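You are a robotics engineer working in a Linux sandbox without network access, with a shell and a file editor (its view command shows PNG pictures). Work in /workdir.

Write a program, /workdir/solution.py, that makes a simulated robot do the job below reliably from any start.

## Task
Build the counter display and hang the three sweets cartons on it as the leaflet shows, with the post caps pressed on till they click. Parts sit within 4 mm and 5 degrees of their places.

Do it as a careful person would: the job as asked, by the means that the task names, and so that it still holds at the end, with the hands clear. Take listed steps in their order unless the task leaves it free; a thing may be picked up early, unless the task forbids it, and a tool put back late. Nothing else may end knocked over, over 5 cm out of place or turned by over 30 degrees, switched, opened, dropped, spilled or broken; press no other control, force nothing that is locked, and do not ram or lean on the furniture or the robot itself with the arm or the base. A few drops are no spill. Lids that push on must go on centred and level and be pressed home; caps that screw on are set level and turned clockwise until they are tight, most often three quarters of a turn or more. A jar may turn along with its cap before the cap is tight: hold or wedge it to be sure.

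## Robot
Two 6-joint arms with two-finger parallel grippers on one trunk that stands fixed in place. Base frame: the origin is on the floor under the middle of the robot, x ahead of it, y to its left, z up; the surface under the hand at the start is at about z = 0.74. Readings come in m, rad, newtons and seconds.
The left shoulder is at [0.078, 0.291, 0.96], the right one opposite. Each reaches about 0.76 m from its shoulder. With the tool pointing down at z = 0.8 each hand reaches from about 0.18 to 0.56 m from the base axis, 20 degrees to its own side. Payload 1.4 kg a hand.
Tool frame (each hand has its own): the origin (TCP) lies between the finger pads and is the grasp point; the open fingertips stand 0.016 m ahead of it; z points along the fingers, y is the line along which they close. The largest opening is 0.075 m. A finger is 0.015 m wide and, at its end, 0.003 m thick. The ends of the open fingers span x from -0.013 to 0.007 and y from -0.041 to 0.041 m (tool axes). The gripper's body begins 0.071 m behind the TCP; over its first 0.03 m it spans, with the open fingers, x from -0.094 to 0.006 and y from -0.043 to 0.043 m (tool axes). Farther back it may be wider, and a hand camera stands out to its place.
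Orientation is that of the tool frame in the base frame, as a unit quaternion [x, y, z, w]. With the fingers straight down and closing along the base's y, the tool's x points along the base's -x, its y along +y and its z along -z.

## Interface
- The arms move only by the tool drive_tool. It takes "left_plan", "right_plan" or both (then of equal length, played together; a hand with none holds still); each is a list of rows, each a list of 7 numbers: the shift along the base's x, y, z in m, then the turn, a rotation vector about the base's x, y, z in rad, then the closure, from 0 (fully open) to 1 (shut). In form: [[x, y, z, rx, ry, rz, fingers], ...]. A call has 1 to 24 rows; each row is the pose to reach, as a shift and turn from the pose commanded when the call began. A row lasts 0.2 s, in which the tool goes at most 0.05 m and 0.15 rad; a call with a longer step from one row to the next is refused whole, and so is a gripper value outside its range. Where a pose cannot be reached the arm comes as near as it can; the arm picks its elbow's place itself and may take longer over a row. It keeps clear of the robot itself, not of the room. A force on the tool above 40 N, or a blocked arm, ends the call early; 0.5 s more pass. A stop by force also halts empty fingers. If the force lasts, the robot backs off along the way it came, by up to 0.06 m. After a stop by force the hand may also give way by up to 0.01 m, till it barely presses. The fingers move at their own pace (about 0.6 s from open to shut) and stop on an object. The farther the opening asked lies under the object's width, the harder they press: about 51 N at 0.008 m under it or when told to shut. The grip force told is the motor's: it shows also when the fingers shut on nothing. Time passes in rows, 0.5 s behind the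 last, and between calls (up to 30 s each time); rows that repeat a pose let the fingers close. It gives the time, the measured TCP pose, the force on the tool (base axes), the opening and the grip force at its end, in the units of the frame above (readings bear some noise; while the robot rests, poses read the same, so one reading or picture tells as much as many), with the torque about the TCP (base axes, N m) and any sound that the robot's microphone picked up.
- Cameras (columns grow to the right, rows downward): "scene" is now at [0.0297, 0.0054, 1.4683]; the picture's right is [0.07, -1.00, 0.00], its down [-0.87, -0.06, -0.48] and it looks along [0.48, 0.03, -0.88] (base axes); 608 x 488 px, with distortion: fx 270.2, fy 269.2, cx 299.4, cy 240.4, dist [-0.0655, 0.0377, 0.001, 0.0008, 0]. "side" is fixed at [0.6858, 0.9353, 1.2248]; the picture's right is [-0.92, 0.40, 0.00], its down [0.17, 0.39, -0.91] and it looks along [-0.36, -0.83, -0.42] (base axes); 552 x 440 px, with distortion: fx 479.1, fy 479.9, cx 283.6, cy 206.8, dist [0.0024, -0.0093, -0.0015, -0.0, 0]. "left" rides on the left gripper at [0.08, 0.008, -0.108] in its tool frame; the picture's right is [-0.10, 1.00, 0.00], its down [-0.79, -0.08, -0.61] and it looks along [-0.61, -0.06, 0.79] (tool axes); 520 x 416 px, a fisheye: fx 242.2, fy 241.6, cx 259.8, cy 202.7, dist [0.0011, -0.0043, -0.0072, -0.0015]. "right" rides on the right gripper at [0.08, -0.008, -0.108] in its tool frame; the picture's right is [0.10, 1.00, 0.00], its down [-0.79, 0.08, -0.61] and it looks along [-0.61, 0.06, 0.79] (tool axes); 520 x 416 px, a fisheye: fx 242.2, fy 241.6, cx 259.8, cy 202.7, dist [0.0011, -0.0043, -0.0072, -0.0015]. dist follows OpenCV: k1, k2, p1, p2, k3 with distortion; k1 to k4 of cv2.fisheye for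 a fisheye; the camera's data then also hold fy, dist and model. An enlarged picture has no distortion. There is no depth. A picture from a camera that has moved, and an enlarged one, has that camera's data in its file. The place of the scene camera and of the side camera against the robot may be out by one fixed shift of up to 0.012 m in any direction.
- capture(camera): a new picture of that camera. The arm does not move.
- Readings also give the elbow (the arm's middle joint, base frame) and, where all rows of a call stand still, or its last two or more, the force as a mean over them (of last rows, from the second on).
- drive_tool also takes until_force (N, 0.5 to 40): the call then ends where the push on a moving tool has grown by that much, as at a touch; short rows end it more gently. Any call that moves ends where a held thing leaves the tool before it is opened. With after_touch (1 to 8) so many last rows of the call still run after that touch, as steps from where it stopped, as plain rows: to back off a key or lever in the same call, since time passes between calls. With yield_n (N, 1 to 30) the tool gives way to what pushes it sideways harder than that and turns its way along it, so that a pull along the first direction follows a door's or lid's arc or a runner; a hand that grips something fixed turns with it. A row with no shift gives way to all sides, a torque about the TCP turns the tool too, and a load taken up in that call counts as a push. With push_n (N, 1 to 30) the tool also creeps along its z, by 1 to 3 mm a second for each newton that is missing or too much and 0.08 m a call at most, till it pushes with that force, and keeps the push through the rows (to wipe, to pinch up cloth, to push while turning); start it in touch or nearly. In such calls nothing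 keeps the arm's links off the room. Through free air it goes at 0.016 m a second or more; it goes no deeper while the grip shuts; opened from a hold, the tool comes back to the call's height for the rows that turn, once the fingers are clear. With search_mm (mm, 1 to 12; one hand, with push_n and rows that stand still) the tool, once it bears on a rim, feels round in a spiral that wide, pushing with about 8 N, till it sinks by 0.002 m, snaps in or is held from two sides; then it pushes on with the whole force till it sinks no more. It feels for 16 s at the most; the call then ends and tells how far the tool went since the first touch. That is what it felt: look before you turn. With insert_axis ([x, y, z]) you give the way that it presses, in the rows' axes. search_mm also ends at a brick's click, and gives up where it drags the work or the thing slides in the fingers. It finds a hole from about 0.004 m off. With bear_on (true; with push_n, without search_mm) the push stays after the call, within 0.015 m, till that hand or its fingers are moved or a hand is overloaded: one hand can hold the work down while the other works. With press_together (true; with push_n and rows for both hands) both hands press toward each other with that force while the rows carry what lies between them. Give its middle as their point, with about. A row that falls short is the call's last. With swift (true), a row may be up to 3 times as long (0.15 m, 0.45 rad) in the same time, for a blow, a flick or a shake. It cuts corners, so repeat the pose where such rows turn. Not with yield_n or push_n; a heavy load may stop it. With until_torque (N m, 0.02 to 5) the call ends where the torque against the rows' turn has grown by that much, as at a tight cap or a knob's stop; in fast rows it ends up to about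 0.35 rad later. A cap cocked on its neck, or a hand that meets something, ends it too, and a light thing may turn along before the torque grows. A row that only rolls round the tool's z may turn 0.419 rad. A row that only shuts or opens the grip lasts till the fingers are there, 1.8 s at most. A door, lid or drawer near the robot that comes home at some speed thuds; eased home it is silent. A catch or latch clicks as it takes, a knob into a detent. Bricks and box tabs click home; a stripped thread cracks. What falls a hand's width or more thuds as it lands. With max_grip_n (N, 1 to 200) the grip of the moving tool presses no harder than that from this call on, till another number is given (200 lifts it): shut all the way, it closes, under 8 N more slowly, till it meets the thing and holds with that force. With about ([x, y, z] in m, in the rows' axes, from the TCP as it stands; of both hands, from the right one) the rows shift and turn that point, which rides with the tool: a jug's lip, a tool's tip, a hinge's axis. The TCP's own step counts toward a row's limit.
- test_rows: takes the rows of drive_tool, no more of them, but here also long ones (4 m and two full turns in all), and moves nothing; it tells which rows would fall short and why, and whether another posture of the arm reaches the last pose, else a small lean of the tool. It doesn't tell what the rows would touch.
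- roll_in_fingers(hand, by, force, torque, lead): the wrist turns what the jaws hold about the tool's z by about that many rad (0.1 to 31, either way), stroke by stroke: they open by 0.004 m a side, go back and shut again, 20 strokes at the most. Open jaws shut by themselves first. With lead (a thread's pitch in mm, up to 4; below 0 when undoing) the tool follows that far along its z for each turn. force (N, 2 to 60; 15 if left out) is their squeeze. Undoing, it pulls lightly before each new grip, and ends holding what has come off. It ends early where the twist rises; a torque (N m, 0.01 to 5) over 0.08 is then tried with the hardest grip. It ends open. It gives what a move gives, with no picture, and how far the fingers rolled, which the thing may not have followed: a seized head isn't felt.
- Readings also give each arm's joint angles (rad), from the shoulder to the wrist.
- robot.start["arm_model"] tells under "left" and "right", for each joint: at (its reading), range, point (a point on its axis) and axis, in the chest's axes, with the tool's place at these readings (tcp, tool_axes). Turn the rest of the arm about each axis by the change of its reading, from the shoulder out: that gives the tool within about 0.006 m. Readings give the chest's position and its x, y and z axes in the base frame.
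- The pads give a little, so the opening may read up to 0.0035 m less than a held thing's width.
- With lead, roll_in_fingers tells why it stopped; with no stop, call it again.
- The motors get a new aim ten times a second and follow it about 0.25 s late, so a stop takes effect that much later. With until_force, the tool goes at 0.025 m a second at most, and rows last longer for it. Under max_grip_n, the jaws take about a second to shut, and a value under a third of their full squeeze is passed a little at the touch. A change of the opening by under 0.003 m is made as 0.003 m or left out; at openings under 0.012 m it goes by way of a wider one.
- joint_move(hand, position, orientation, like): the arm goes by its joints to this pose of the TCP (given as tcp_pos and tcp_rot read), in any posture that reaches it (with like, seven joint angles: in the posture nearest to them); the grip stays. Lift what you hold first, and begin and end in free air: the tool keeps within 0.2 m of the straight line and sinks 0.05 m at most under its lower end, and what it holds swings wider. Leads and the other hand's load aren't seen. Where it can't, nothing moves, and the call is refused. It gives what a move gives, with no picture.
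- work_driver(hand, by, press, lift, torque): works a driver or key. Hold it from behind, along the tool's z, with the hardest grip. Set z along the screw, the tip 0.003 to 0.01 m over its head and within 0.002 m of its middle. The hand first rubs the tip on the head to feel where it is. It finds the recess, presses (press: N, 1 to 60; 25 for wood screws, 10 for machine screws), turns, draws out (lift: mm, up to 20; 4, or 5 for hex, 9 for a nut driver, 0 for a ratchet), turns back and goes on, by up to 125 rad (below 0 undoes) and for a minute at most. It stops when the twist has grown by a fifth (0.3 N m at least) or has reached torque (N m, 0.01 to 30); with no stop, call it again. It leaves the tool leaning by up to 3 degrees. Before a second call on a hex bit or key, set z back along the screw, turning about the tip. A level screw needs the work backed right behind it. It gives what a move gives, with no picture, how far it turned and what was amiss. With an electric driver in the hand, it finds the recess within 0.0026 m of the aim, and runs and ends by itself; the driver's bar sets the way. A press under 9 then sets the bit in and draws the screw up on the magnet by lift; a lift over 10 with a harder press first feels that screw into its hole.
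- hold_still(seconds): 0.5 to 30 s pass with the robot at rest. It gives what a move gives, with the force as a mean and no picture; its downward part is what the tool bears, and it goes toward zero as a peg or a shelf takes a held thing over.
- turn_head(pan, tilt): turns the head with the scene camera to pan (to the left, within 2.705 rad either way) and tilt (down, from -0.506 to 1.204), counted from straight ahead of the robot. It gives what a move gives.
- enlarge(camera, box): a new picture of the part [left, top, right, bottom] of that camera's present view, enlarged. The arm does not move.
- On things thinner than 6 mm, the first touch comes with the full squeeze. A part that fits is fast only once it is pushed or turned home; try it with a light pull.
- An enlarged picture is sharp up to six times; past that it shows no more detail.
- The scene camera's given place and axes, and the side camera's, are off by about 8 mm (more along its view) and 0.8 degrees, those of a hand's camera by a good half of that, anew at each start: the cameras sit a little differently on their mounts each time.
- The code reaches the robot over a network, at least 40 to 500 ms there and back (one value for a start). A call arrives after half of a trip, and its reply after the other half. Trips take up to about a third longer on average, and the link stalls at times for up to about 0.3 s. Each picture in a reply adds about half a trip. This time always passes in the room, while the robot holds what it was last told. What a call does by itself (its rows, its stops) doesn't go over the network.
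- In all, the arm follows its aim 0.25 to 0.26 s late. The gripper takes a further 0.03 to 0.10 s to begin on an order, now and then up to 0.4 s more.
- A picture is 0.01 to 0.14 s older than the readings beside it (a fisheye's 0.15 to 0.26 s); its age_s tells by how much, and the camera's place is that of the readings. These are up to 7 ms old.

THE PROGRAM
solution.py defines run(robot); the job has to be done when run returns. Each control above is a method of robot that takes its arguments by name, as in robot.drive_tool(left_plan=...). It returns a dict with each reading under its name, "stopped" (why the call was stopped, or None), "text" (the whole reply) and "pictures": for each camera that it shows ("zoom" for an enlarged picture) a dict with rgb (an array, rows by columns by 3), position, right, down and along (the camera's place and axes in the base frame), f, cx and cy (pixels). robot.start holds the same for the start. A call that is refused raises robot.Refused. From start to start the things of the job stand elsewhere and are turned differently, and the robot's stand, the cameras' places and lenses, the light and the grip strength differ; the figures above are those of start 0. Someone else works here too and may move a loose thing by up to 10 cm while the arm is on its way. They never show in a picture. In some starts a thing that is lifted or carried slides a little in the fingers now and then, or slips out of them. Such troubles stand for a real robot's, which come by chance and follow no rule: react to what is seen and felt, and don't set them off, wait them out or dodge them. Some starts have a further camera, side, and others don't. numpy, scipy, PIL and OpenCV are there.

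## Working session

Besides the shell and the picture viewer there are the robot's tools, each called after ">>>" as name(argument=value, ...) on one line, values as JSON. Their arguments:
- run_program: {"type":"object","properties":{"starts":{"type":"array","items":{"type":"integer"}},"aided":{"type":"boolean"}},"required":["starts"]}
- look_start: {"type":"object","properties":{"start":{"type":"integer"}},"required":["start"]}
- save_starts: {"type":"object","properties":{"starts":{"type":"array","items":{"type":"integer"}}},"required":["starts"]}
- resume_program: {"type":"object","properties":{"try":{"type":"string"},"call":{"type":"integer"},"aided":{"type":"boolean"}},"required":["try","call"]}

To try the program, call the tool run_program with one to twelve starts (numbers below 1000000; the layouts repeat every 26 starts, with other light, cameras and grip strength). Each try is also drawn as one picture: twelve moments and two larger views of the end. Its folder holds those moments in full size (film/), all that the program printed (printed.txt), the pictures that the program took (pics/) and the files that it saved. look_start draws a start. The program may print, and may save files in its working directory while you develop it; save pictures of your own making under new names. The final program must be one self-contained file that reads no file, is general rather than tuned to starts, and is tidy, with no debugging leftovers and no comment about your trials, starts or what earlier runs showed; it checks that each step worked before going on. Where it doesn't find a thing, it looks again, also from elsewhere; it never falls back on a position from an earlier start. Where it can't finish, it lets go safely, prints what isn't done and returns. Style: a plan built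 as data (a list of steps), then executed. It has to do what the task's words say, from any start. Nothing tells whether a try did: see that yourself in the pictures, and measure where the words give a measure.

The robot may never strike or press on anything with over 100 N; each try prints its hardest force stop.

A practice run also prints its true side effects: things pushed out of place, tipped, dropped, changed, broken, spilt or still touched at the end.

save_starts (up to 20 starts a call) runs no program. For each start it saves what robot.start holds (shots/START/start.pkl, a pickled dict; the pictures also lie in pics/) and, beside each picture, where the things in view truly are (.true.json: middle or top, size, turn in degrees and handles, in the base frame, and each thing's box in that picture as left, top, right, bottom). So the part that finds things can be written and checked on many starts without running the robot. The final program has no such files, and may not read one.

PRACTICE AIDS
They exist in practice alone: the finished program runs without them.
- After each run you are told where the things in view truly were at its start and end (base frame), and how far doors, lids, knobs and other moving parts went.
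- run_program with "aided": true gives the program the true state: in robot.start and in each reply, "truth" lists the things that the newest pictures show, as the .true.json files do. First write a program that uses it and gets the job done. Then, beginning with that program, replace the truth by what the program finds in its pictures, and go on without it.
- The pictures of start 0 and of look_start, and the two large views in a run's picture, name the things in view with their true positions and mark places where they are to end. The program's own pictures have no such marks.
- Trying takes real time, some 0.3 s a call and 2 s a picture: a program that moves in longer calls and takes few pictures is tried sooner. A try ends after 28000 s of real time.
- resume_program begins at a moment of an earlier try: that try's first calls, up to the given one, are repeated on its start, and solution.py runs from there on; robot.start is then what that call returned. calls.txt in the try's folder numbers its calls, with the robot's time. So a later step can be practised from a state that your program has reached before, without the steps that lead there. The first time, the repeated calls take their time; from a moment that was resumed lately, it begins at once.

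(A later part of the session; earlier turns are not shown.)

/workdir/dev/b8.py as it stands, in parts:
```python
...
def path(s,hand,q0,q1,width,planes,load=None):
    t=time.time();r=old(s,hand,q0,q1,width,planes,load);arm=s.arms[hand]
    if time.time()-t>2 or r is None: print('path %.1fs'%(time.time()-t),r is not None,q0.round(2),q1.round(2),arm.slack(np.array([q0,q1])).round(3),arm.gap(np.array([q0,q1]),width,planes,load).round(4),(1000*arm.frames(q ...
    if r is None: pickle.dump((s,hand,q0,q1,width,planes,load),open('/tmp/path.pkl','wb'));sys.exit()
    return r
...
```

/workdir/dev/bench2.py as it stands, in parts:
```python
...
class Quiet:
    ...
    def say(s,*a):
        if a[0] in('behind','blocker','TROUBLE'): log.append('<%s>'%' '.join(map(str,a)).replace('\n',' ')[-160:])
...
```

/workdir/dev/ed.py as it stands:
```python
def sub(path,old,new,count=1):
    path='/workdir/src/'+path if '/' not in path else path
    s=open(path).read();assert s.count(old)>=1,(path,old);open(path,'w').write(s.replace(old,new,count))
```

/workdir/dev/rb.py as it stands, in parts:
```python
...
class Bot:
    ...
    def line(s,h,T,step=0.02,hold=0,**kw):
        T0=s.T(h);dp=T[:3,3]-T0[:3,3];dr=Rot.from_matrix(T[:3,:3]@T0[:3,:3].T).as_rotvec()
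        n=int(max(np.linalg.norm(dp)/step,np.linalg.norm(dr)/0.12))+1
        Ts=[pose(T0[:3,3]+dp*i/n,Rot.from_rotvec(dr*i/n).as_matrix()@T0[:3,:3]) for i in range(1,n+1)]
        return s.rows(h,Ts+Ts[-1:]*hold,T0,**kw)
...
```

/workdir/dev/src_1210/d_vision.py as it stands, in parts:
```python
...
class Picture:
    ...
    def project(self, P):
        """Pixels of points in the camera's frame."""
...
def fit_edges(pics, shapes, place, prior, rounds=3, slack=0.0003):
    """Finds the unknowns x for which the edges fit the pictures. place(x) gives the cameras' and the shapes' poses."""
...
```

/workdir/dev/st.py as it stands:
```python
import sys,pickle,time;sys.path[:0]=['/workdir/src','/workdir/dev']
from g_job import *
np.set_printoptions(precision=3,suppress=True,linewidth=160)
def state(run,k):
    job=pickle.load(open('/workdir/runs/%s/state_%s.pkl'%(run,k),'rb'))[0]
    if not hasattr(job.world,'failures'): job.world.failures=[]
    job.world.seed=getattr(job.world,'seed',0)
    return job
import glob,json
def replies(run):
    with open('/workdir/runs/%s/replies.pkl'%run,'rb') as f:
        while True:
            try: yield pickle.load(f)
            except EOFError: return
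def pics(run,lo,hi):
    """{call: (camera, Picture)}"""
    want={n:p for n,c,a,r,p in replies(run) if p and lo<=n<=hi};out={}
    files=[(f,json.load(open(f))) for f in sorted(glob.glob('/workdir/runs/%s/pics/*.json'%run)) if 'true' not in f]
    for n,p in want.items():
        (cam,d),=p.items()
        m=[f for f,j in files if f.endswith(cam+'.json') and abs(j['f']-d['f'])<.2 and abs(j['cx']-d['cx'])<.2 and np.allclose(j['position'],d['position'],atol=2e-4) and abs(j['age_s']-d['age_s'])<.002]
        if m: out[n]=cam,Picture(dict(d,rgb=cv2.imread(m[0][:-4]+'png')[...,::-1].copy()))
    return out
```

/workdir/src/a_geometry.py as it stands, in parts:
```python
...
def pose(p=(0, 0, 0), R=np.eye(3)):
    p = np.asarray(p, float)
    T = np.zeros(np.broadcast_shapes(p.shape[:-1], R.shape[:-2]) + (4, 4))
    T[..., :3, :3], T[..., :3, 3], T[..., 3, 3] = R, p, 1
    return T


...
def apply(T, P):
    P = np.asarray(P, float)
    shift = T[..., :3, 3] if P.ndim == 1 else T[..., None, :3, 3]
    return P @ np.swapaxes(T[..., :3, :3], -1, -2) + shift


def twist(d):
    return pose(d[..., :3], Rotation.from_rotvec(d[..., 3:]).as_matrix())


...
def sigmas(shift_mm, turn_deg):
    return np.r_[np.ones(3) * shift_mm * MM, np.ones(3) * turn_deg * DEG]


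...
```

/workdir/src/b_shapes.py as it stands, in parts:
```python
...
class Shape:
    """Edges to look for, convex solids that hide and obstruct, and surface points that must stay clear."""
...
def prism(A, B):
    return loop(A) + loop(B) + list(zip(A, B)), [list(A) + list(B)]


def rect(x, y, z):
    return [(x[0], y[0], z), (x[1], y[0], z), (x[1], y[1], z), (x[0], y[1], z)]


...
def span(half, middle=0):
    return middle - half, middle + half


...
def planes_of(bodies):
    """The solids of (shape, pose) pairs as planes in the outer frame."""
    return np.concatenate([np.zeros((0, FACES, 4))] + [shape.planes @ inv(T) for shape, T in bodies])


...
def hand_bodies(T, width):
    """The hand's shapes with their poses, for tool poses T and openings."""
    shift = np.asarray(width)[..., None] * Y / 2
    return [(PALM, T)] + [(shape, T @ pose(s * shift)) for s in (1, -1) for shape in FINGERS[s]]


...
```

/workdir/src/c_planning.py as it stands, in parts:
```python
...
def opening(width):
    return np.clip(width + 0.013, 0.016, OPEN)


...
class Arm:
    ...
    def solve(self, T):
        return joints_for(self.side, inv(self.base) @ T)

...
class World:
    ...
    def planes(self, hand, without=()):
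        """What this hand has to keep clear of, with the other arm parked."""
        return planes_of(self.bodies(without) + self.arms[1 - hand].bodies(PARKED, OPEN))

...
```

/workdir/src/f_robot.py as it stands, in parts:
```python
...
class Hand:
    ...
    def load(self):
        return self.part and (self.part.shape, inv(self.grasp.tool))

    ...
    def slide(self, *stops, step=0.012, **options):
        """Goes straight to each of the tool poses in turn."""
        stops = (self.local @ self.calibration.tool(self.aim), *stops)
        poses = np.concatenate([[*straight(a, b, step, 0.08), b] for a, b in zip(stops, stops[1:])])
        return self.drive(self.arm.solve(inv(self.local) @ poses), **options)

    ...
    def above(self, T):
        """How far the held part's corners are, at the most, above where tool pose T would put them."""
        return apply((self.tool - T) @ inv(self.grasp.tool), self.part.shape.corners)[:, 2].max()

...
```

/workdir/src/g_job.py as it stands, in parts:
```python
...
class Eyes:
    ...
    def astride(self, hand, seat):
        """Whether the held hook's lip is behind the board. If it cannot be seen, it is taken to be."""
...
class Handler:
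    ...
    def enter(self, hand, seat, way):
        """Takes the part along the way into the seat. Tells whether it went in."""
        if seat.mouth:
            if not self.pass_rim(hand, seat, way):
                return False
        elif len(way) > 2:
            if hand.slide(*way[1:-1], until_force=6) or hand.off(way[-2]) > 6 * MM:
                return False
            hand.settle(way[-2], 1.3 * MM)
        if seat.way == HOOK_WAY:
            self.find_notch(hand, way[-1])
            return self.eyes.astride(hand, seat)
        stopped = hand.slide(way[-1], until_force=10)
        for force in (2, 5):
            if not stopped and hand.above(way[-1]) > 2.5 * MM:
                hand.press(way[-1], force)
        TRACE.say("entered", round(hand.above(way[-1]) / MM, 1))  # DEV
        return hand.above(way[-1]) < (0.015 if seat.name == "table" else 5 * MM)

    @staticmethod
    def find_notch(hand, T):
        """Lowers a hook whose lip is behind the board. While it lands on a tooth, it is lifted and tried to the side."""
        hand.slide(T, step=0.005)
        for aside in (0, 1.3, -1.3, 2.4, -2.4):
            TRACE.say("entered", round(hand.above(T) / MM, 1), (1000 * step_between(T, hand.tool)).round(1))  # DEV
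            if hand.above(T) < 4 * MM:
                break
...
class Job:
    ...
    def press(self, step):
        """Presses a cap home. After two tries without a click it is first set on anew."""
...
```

```bash
cd /workdir; grep -v '^$' src/d_vision.py | cut -c1-170; cat dev/draw.py
```

```text
from c_planning import *  # DEV
# ---------------------------------------------------------------- pictures and edge fitting
class Picture:
    def __init__(self, data):
        self.rgb = data["rgb"]
        self.size = np.array(self.rgb.shape[1::-1])
        self.focal = np.array([data["f"], data.get("fy", data["f"])])
        self.middle = np.array([data["cx"], data["cy"]]) - 0.5
        self.model, self.dist = data.get("model"), np.array(data.get("dist", [0.0] * 5))
        axes = np.array([data["right"], data["down"], data["along"]]).T
        self.told = pose(data["position"], Rotation.from_matrix(axes).as_matrix())
        self.smooth = cv2.GaussianBlur(np.sqrt(self.rgb.astype(np.float32) + 4), (0, 0), 0.7)
    def project(self, P):
        """Pixels of points in the camera's frame."""
        k = self.dist
        if self.model == "fisheye":
            r = np.hypot(P[..., 0], P[..., 1]) + 1e-12
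            t = np.minimum(np.arctan2(r, P[..., 2]), 1.3)
            xy = P[..., :2] * (t * np.polyval([*k[::-1], 1], t * t) / r)[..., None]
        else:
            xy = P[..., :2] / np.maximum(P[..., 2:], 1e-3)
            x, y = xy[..., 0], xy[..., 1]
            r2 = np.minimum(x * x + y * y, 3)
            xy = xy * np.polyval([k[4], k[1], k[0], 1], r2)[..., None] + np.stack(
                [2 * k[2] * x * y + k[3] * (r2 + 2 * x * x), k[2] * (r2 + 2 * y * y) + 2 * k[3] * x * y], -1)
        return xy * self.focal + self.middle
    def rays(self, uv):
        K = np.array([[self.focal[0], 0, self.middle[0]], [0, self.focal[1], self.middle[1]], [0, 0, 1]])
        undistort = cv2.fisheye.undistortPoints if self.model == "fisheye" else cv2.undistortPoints
        xy = undistort(np.asarray(uv, float).reshape(-1, 1, 2), K, self.dist).reshape(-1, 2)
        return unit(np.c_[xy, np.ones(len(xy))])
    def shows(self, P, border=3):
        uv = self.project(P)
        inside = (P[..., 2] > 0.02) & (uv > border).all(-1) & (uv < self.size - 1 - border).all(-1)
        return inside & (norm(uv - self.middle, axis=-1) < 0.47 * self.size[0] - border) if self.model == "fisheye" else inside
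def crowded(sight, half, centre, focal):
    """Which edge pieces run so close inside another that a picture cannot tell them apart. All is relative to the eye."""
    across, far = unit(np.cross(half, sight)), norm(sight, axis=1, keepdims=True)
    across *= np.where(across @ centre > 0, -1, 1)[:, None]
    along = np.cross(across, sight / far)
    inward = -sight @ across.T
    beside = np.abs(sight / far @ along.T) < 1.25 * np.abs((half * along).sum(1)) / far.T
    return (beside & (np.abs(across @ across.T) > 0.97) & (inward > 1e-7) & (inward < np.maximum(1.2 * MM, 2.5 * far / focal))).any(1)
def edge_pieces(pic, camera, shapes, poses, chunk=14, most=10):
    """Short visible pieces of the shapes' edges: the shape's index, the middle and half the piece in its frame."""
    owner = np.concatenate([np.full(len(s.edges), k) for k, s in enumerate(shapes)])
    edges, radii = np.concatenate([s.edges for s in shapes]), np.concatenate([s.radii for s in shapes])
    seen, n = apply((inv(camera) @ poses)[owner], edges), 24
    P = seen[:, :1] + ((np.arange(n) + 0.5) / n)[:, None] * (seen[:, 1:] - seen[:, :1])
    inside = pic.shows(P, -20)
    length = (norm(np.gradient(pic.project(P), axis=1), axis=-1) * inside).sum(1)
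    count = np.where(length < 4, 0, np.clip(length // chunk, 1, most)).astype(int)
    first, last = inside.argmax(1) / n, 1 - inside[:, ::-1].argmax(1) / n
    e = np.repeat(np.arange(len(edges)), count)
    share = ((last - first)[e] / count[e])[:, None]
    index = (np.arange(len(e)) - np.repeat(np.cumsum(count) - count, count))[:, None]
    along = edges[e, 1] - edges[e, 0]
    middle, half = edges[e, 0] + (first[e, None] + (index + 0.5) * share) * along, 0.4 * share * along
    owner, eyes = owner[e], (inv(poses) @ camera)[:, :3, 3]
    middle += radii[e, None] * unit(np.cross(along, middle - eyes[owner]))
    P = apply(poses[owner], np.stack([middle - half, middle, middle + half], 1))
    ok = pic.shows(apply(inv(camera), P)).all(1)
    ok[ok] = ~hidden(P[ok].reshape(-1, 3), camera[:3, 3], planes_of(zip(shapes, poses))).reshape(-1, 3).any(1)
    for k in np.unique(owner[ok]):
        i = np.flatnonzero(ok & (owner == k))
        ok[i] = ~crowded(middle[i] - eyes[k], half[i], shapes[k].centre - eyes[k], pic.focal[0])
    return owner[ok], middle[ok], half[ok]
def edge_hits(pic, uv, along, reach):
    """The five clearest steps of colour across each edge piece: their offsets in pixels and their strengths."""
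    across = unit(along) @ [[0, 1], [-1, 0]]
    along = along * np.minimum(1, 12 / norm(along, axis=1, keepdims=True))
    offsets = np.arange(-(n := int(min(reach.max(), 70)) + 3), n + 1)
    grid = (uv[:, None, None] + offsets[:, None] * across[:, None, None]
            + np.linspace(-1, 1, 7)[:, None, None] * along[:, None, None]).astype(np.float32).reshape(-1, len(offsets), 2)
    colour = cv2.remap(pic.smooth, grid, None, cv2.INTER_LINEAR, borderMode=cv2.BORDER_REPLICATE).reshape(len(uv), 7, -1, 3)
    slope = colour[:, :, 2:] - colour[:, :, :-2]
    step, noise = norm(slope.mean(1), axis=-1), norm(slope.std(1), axis=-1)
    before, peak, after = step[:, :-2], step[:, 1:-1], step[:, 2:]
    offset = offsets[2:-2] + 0.5 * (after - before) / np.maximum(2 * peak - before - after, 1e-6)
    strength = (peak - 0.8 * noise[:, 1:-1] - 0.05).clip(0)
    strength = np.where((peak > before) & (peak >= after) & (np.abs(offset) < reach[:, None]), strength / (strength + 0.35), 0)
    best = np.argsort(-strength * np.exp(-0.5 * (offset / reach[:, None]) ** 2), axis=1)[:, :5]
    return np.take_along_axis(offset, best, 1), np.take_along_axis(strength, best, 1)
def guesses(J, offset, strength, prior, sigma, order, width=200):
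    """Beam search over which step belongs to which edge piece; gives the likeliest changes of the unknowns."""
    x, P, score = np.zeros((1, J.shape[1])), prior[None], np.zeros(1)
    for i in order:
        gain = P @ J[i]
        variance = gain @ J[i] + sigma[i] ** 2
        miss = offset[i] - (x @ J[i])[:, None]
        likely = np.log((strength[i] + 1e-9) * 14 / np.sqrt(variance)[:, None]) - 0.5 * miss**2 / variance[:, None]
        total = (score[:, None] + np.c_[likely, np.full(len(x), -1.0)]).ravel()
        keep = np.argsort(-total)[:width]
        keep = keep[total[keep] > total.max() - 15]
        h, c = np.divmod(keep, miss.shape[1] + 1)
        K = gain[h] / variance[h, None] * (c < miss.shape[1])[:, None]
        x = x[h] + K * miss[h, c.clip(0, miss.shape[1] - 1), None]
        P, score = P[h] - K[:, :, None] * gain[h, None], total[keep]
    return x
def refine(J, offset, strength, weight, x0, x, sigma):
    """Robust least squares from many first guesses x at once: the best, its information, each piece's match."""
    for k in (3, 2, 1.4, 1, 1, 1):
        w = strength * np.exp(-0.5 * ((offset - (x @ J.T)[..., None]) / (k * sigma[:, None])) ** 2)
        total, match = w.sum(2), w.max(2)
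        trust = total / (total + 0.08) * np.sqrt(match) / (k * sigma) ** 2
        H = weight + (J.T * trust[:, None]) @ J
        x = np.linalg.solve(H, ((trust * (w * offset).sum(2) / (total + 1e-12)) @ J - weight @ x0)[..., None])[..., 0]
    best = (np.log1p(8 * match).sum(1) - 0.5 * (((x + x0) @ weight) * (x + x0)).sum(1)).argmax()
    return x[best], H[best], match[best]
@dataclass
class Fit:
    x: np.ndarray
    information: np.ndarray
    owner: np.ndarray   # for each edge piece, the shape that it belongs to
    match: np.ndarray   # and how well the picture agrees with it
    def quality(self, k):
        match = self.match[self.owner == k]
        return match.sum() / (len(match) + 3)
def fit_edges(pics, shapes, place, prior, rounds=3, slack=0.0003):
    """Finds the unknowns x for which the edges fit the pictures. place(x) gives the cameras' and the shapes' poses."""
    n, eps, rng = len(prior), 1e-5, np.random.default_rng(0)
    weight, spread = np.linalg.inv(prior), prior
    fit = Fit(np.zeros(n), weight, np.zeros(0), np.zeros(0))
    for k in range(rounds):
        cameras, poses = (np.array(a) for a in zip(*[place(fit.x + d) for d in eps * np.eye(n + 1, n, -1)]))
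        data = []
        for c, pic in enumerate(pics):
            owner, middle, half = edge_pieces(pic, cameras[0, c], shapes, poses[0])
            if not len(owner):
                continue
            T = (inv(cameras[:, c, None]) @ poses)[:, owner]
            P = apply(T, middle[:, None])[:, :, 0]
            uv = pic.project(P)
            along = pic.project(apply(T[0], (middle + half)[:, None])[:, 0]) - uv[0]
            J = ((uv[1:] - uv[0]) * (unit(along) @ [[0, 1], [-1, 0]])).sum(2).T / eps
            sigma = np.hypot(0.5, slack * pic.focal[0] / norm(P[0], axis=1))
            reach = 3 * np.sqrt(((J @ spread) * J).sum(1) + sigma**2) + 1.5
            data.append((J, *edge_hits(pic, uv[0], along, reach), sigma, owner))
        if not data:
            break
        J, offset, strength, sigma, owner = (np.concatenate(d) for d in zip(*data))
        starts = [np.zeros((1, n))]
        for _ in range(3 if k == 0 else 0):
            good = rng.permutation(np.flatnonzero(strength.max(1) > 0.3))
            rank = np.array([(owner[good[:i]] == owner[g]).sum() for i, g in enumerate(good)])
            starts.append(guesses(J, offset, strength, prior, 2 * sigma, good[np.argsort(rank, kind="stable")[:80]])[::12])
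        change, information, match = refine(J, offset, strength, weight, fit.x, np.vstack(starts), sigma)
        fit = Fit(fit.x + change, information, owner, match)
        spread = 30 * np.linalg.inv(information) + prior * (0.02 if k == 0 else 0.002)
    return fit
# ---------------------------------------------------------------- calibration
class Calibration:
    """Learns from the hand camera how an arm's readings differ from its true pose.
    Unknowns: the shoulder's place (6), joint offsets (6), the camera's seat (6), the joints' sag per N m (6).
    """
    def __init__(self, arm, told_mount):
        self.arm, self.told_base, self.told_mount = arm, arm.base, told_mount
        self.x = np.r_[np.zeros(18), np.array([0, 0.03, 0.1, 0.25, 0.4, 0]) * DEG]
        self.cov = np.diag(np.r_[sigmas(9, 0.8), 0.015, 0.015, 0.015, 0.04, 0.03, 0.04, sigmas(4, 0.4),
                                 np.array([0.001, 0.03, 0.08, 0.15, 0.2, 0.001]) * DEG] ** 2)
        self.learn(np.zeros(24))
    def learn(self, change):
        self.x = self.x + change
        self.arm.base = self.told_base @ twist(self.x[:6])
        self.arm.offset = self.bend(np.array([0, 0.6, 1.3, 0.8, np.pi / 2, 0]))
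    @property
    def mount(self):
        return twist(self.x[12:18]) @ self.told_mount
    def bend(self, read):
        return self.x[6:12] + self.x[18:] * gravity_load(self.arm.side, read)
    def true_joints(self, read):
        return read + self.bend(read)
    def read_joints(self, q):
        return q - self.bend(q - self.arm.offset)
    def tool(self, read):
        return self.arm.frames(self.true_joints(read))[-1]
    def expect(self, read):
        """The camera's pose at these readings, how it changes with the unknowns, and the scatter beyond them."""
        x = self.x + 1e-5 * np.eye(31, 24, -1)
        q = read + 1e-5 * np.eye(31, 6, -25) + x[:, 6:12] + x[:, 18:] * gravity_load(self.arm.side, read)
        C = self.told_base @ twist(x[:, :6]) @ links(self.arm.side, q)[-1] @ twist(x[:, 12:18]) @ self.told_mount
        J = untwist(inv(C[0]) @ C[1:]).T / 1e-5
        return C[0], J[:, :24], J[:, 24:] @ J[:, 24:].T * 0.0015**2 + np.diag(sigmas(0.4, 0.06) ** 2)
    def update(self, J, scatter, prior, found, cov):
        """Takes in a camera pose that was fitted under this prior."""
        information = (np.linalg.inv(cov) - np.linalg.inv(prior)) / 3
        pull = np.linalg.solve(cov, found) / 3
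        soften = np.linalg.inv(np.eye(6) + information @ scatter)
        self.cov = np.linalg.inv(np.linalg.inv(self.cov) + J.T @ soften @ information @ J)
        self.learn(self.cov @ J.T @ soften @ pull)
import sys;sys.path[:0]=['/workdir/src']
from d_vision import *
np.set_printoptions(precision=4,suppress=True,linewidth=170)
def overlay(pic,camera,shapes,poses,k=1.0,mark=(),gam=0.7,text=''):
    im=(255*(pic.rgb[:,:,::-1]/255.)**gam).astype(np.uint8)
    im=cv2.resize(im,None,fx=k,fy=k,interpolation=cv2.INTER_CUBIC if k>=1 else cv2.INTER_AREA)
    poses=np.array(poses)
    if len(shapes):
        o,m,h=edge_pieces(pic,camera,shapes,poses,chunk=10,most=20)
        if len(o):
            uv=pic.project(apply(inv(camera)@poses[o],np.stack([m-h*.7,m+h*.7],1)))
            for i,(a,b) in zip(o,((uv+.5)*k-.5)*16):
                cv2.line(im,tuple(a.round().astype(int).tolist()),tuple(b.round().astype(int).tolist()),(0,255,255) if i in mark else (0,255,0),1,cv2.LINE_AA,4)
    cv2.putText(im,text,(3,13),0,.45,(0,0,0),3);cv2.putText(im,text,(3,13),0,.45,(255,255,255),1)
    return im
def tile(ims,cols,out='/tmp/a.png'):
    h=max(i.shape[0] for i in ims);w=max(i.shape[1] for i in ims);rows=(len(ims)+cols-1)//cols
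    M=np.zeros((rows*h,cols*w,3),np.uint8)
    for k,i in enumerate(ims): M[k//cols*h:k//cols*h+i.shape[0],k%cols*w:k%cols*w+i.shape[1]]=i
    cv2.imwrite(out,M)
```

```bash
cd /workdir/dev; cat > /tmp/q3.py <<'E'
import sys; sys.path.insert(0,'/workdir/dev')
from st import *
from draw import overlay,tile
P='/workdir/runs/023_start1000/pics/'
def L(n):
    j=json.load(open(P+n+'.json')); return Picture(dict(j,rgb=cv2.imread(P+n+'.png')[...,::-1].copy()))
K=pose([.465,.03,.749])
left,zoom,side=L('371_left'),L('370_zoom'),L('372_side')
shapes=[SHAPES[k] for k in('foot','post','post','plain','notched','sign')]+[STANDS]
poses=np.array([at(),at(24,120,10),at(24,-120,10),at(24,0,45),at(23.5,0,115),at(22,-1,220),at()])
def fitcam(pic,s):
    C=inv(K)@pic.told
    f=fit_edges([pic],shapes,lambda x:([C@twist(x)],poses),np.diag(s**2));print(f.match.mean(),f.x/sigmas(1,1));return C@twist(f.x)
told=pose([0.4899,0.0629,1.02],Rotation.from_quat([0.7,-0.653,0.21,0.199]).as_matrix())
mount=inv(told)@left.told
C=fitcam(left,sigmas(10,3));H=fitcam(zoom,sigmas(8,.8))
T=C@inv(mount);print(T,'in sign',inv(poses[5])@T)
for sh,M in hand_bodies(T[None],np.array([.005])): print(gap(sh,M,planes_of([(shapes[1],poses[1])]))*1000)
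top=apply(inv(T)@poses[1],np.array(rect(span(10),span(12),250))*MM);print('post top in tool',top*1000)
hs=[Shape(prism(*[h[:4]*1000,h[4:]*1000])) for sh,M in hand_bodies(T,.005) for h in sh.hulls];hp=[M for sh,M in hand_bodies(T,.005) for h in sh.hulls]
im=(255*(zoom.rgb[:,:,::-1]/255.)**.55).astype(np.uint8);k=2.4;im=cv2.resize(im,None,fx=k,fy=k,interpolation=cv2.INTER_CUBIC)
for s,M in zip(hs,hp):
    for a,b in zoom.project(apply(inv(H)@M,s.edges)): cv2.line(im,tuple(((a+.5)*k).astype(int).tolist()),tuple(((b+.5)*k).astype(int).tolist()),(0,255,0),1,cv2.LINE_AA)
cv2.imwrite('/tmp/a.png',im[200:950,:900])
E
python3 /tmp/q3.py
```

```text
0.24573101837708472 [ 4.242  4.076 11.724 -0.567  0.309  2.663]
0.5924219572323507 [-0.347  6.683 13.34   0.247 -0.34   0.224]
[[ 0.026 -1.     0.002  0.02 ]
 [-0.839 -0.023 -0.543  0.039]
 [ 0.543  0.012 -0.839  0.259]
 [ 0.     0.     0.     1.   ]] in sign [[ 0.026 -1.     0.002 -0.002]
 [-0.839 -0.023 -0.543  0.04 ]
 [ 0.543  0.012 -0.839  0.039]
 [ 0.     0.     0.     1.   ]]
[5.673]
[40.]
[-2.596]
[40.]
[-2.754]
post top in tool [[-57.595   4.889 -37.841]
 [-57.077 -15.104 -37.803]
 [-77.215 -15.651 -50.846]
 [-77.733   4.342 -50.885]]
```

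View /tmp/a.png

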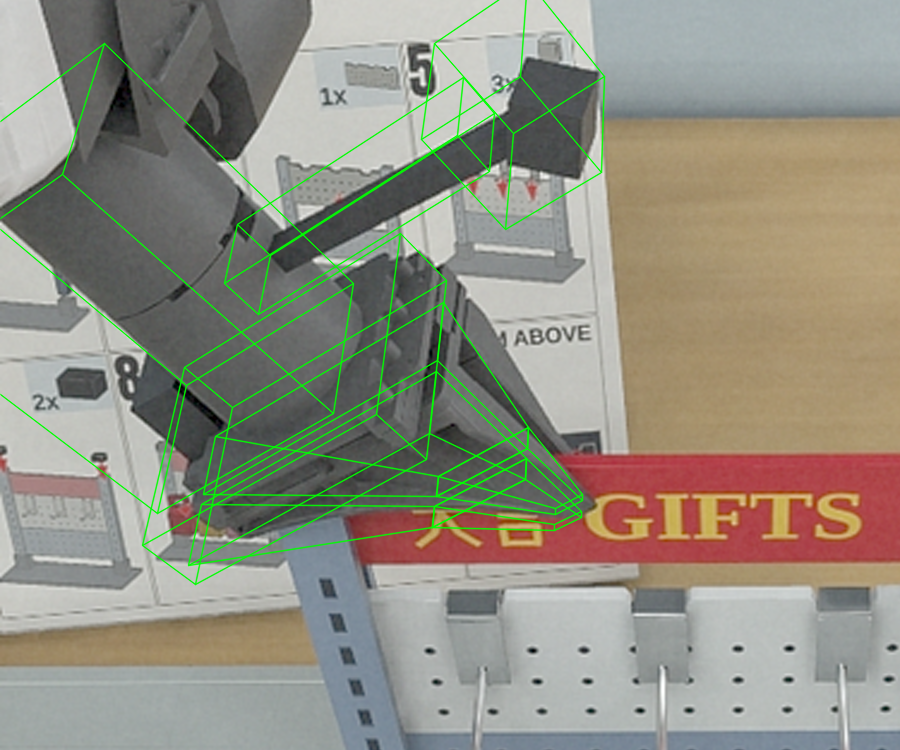

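```bash
cd /workdir; cat > /tmp/e.py <<'E'
from ed import sub
sub('src/g_job.py','''        if seat.way == HOOK_WAY:
            self.find_notch(hand, way[-1])
            return self.eyes.astride(hand, seat)
        stopped = hand.slide(way[-1], until_force=10)
        for force in (2, 5):
            if not stopped and hand.above(way[-1]) > 2.5 * MM:
                hand.press(way[-1], force)
        TRACE.say("entered", round(hand.above(way[-1]) / MM, 1))  # DEV
        return hand.above(way[-1]) < (0.015 if seat.name == "table" else 5 * MM)
''','''        if seat.way == HOOK_WAY:
            self.find_notch(hand, way[-1])
            return self.eyes.astride(hand, seat)
        end = self.stop_short(hand, way[-1]) if seat.name.startswith("grooves") else way[-1]
        stopped = hand.slide(end, until_force=10)
        for force in (2, 5):
            if not stopped and hand.above(end) > 2.5 * MM:
                hand.press(end, force)
        TRACE.say("entered", round(hand.above(end) / MM, 1), "short", round((end - way[-1])[2, 3] / MM))  # DEV
        return hand.above(end) < (0.015 if seat.name == "table" else 5 * MM)

    def stop_short(self, hand, T):
        """Tool pose T, raised if the hand, as it now holds the panel, would come down on a post."""
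        poses = pose(np.arange(0, 13, 2)[:, None] * MM * Z) @ T
        clear = hand.arm.gap(hand.arm.solve(poses), opening(hand.grasp.width), self.world.planes(hand.index, [hand.part]))
        return poses[np.minimum(clear, MM).argmax()]
''')
E
PYTHONPATH=dev python3 /tmp/e.py; cp dev/main_dev.py solution.py; cat dev/main_dev.py; cd dev; OMP_NUM_THREADS=1 timeout 500 python3 bench2.py 0 12 2>&1 | tail -4 | cut -c1-200
```

```text
import sys; sys.path[:0]=['/workdir/src','/workdir/dev']
from g_job import *
0 (0.415 0.08) 8s rows 498s <behind cap 1.1 1.2 4.8> cap:l>table(4) plain:l>air(7) <path 0s room 8 n4> hook:r>notch 1(5) hook:r>air(7) cap:l>top 0(6) <path 0s room 18 n4> pink:r>table(7) 
12 (0.465 0.03) 6s rows 521s plain:l>air(6) hook:r>air(8) hook:r>air(7) sign:l>air(7) 
```

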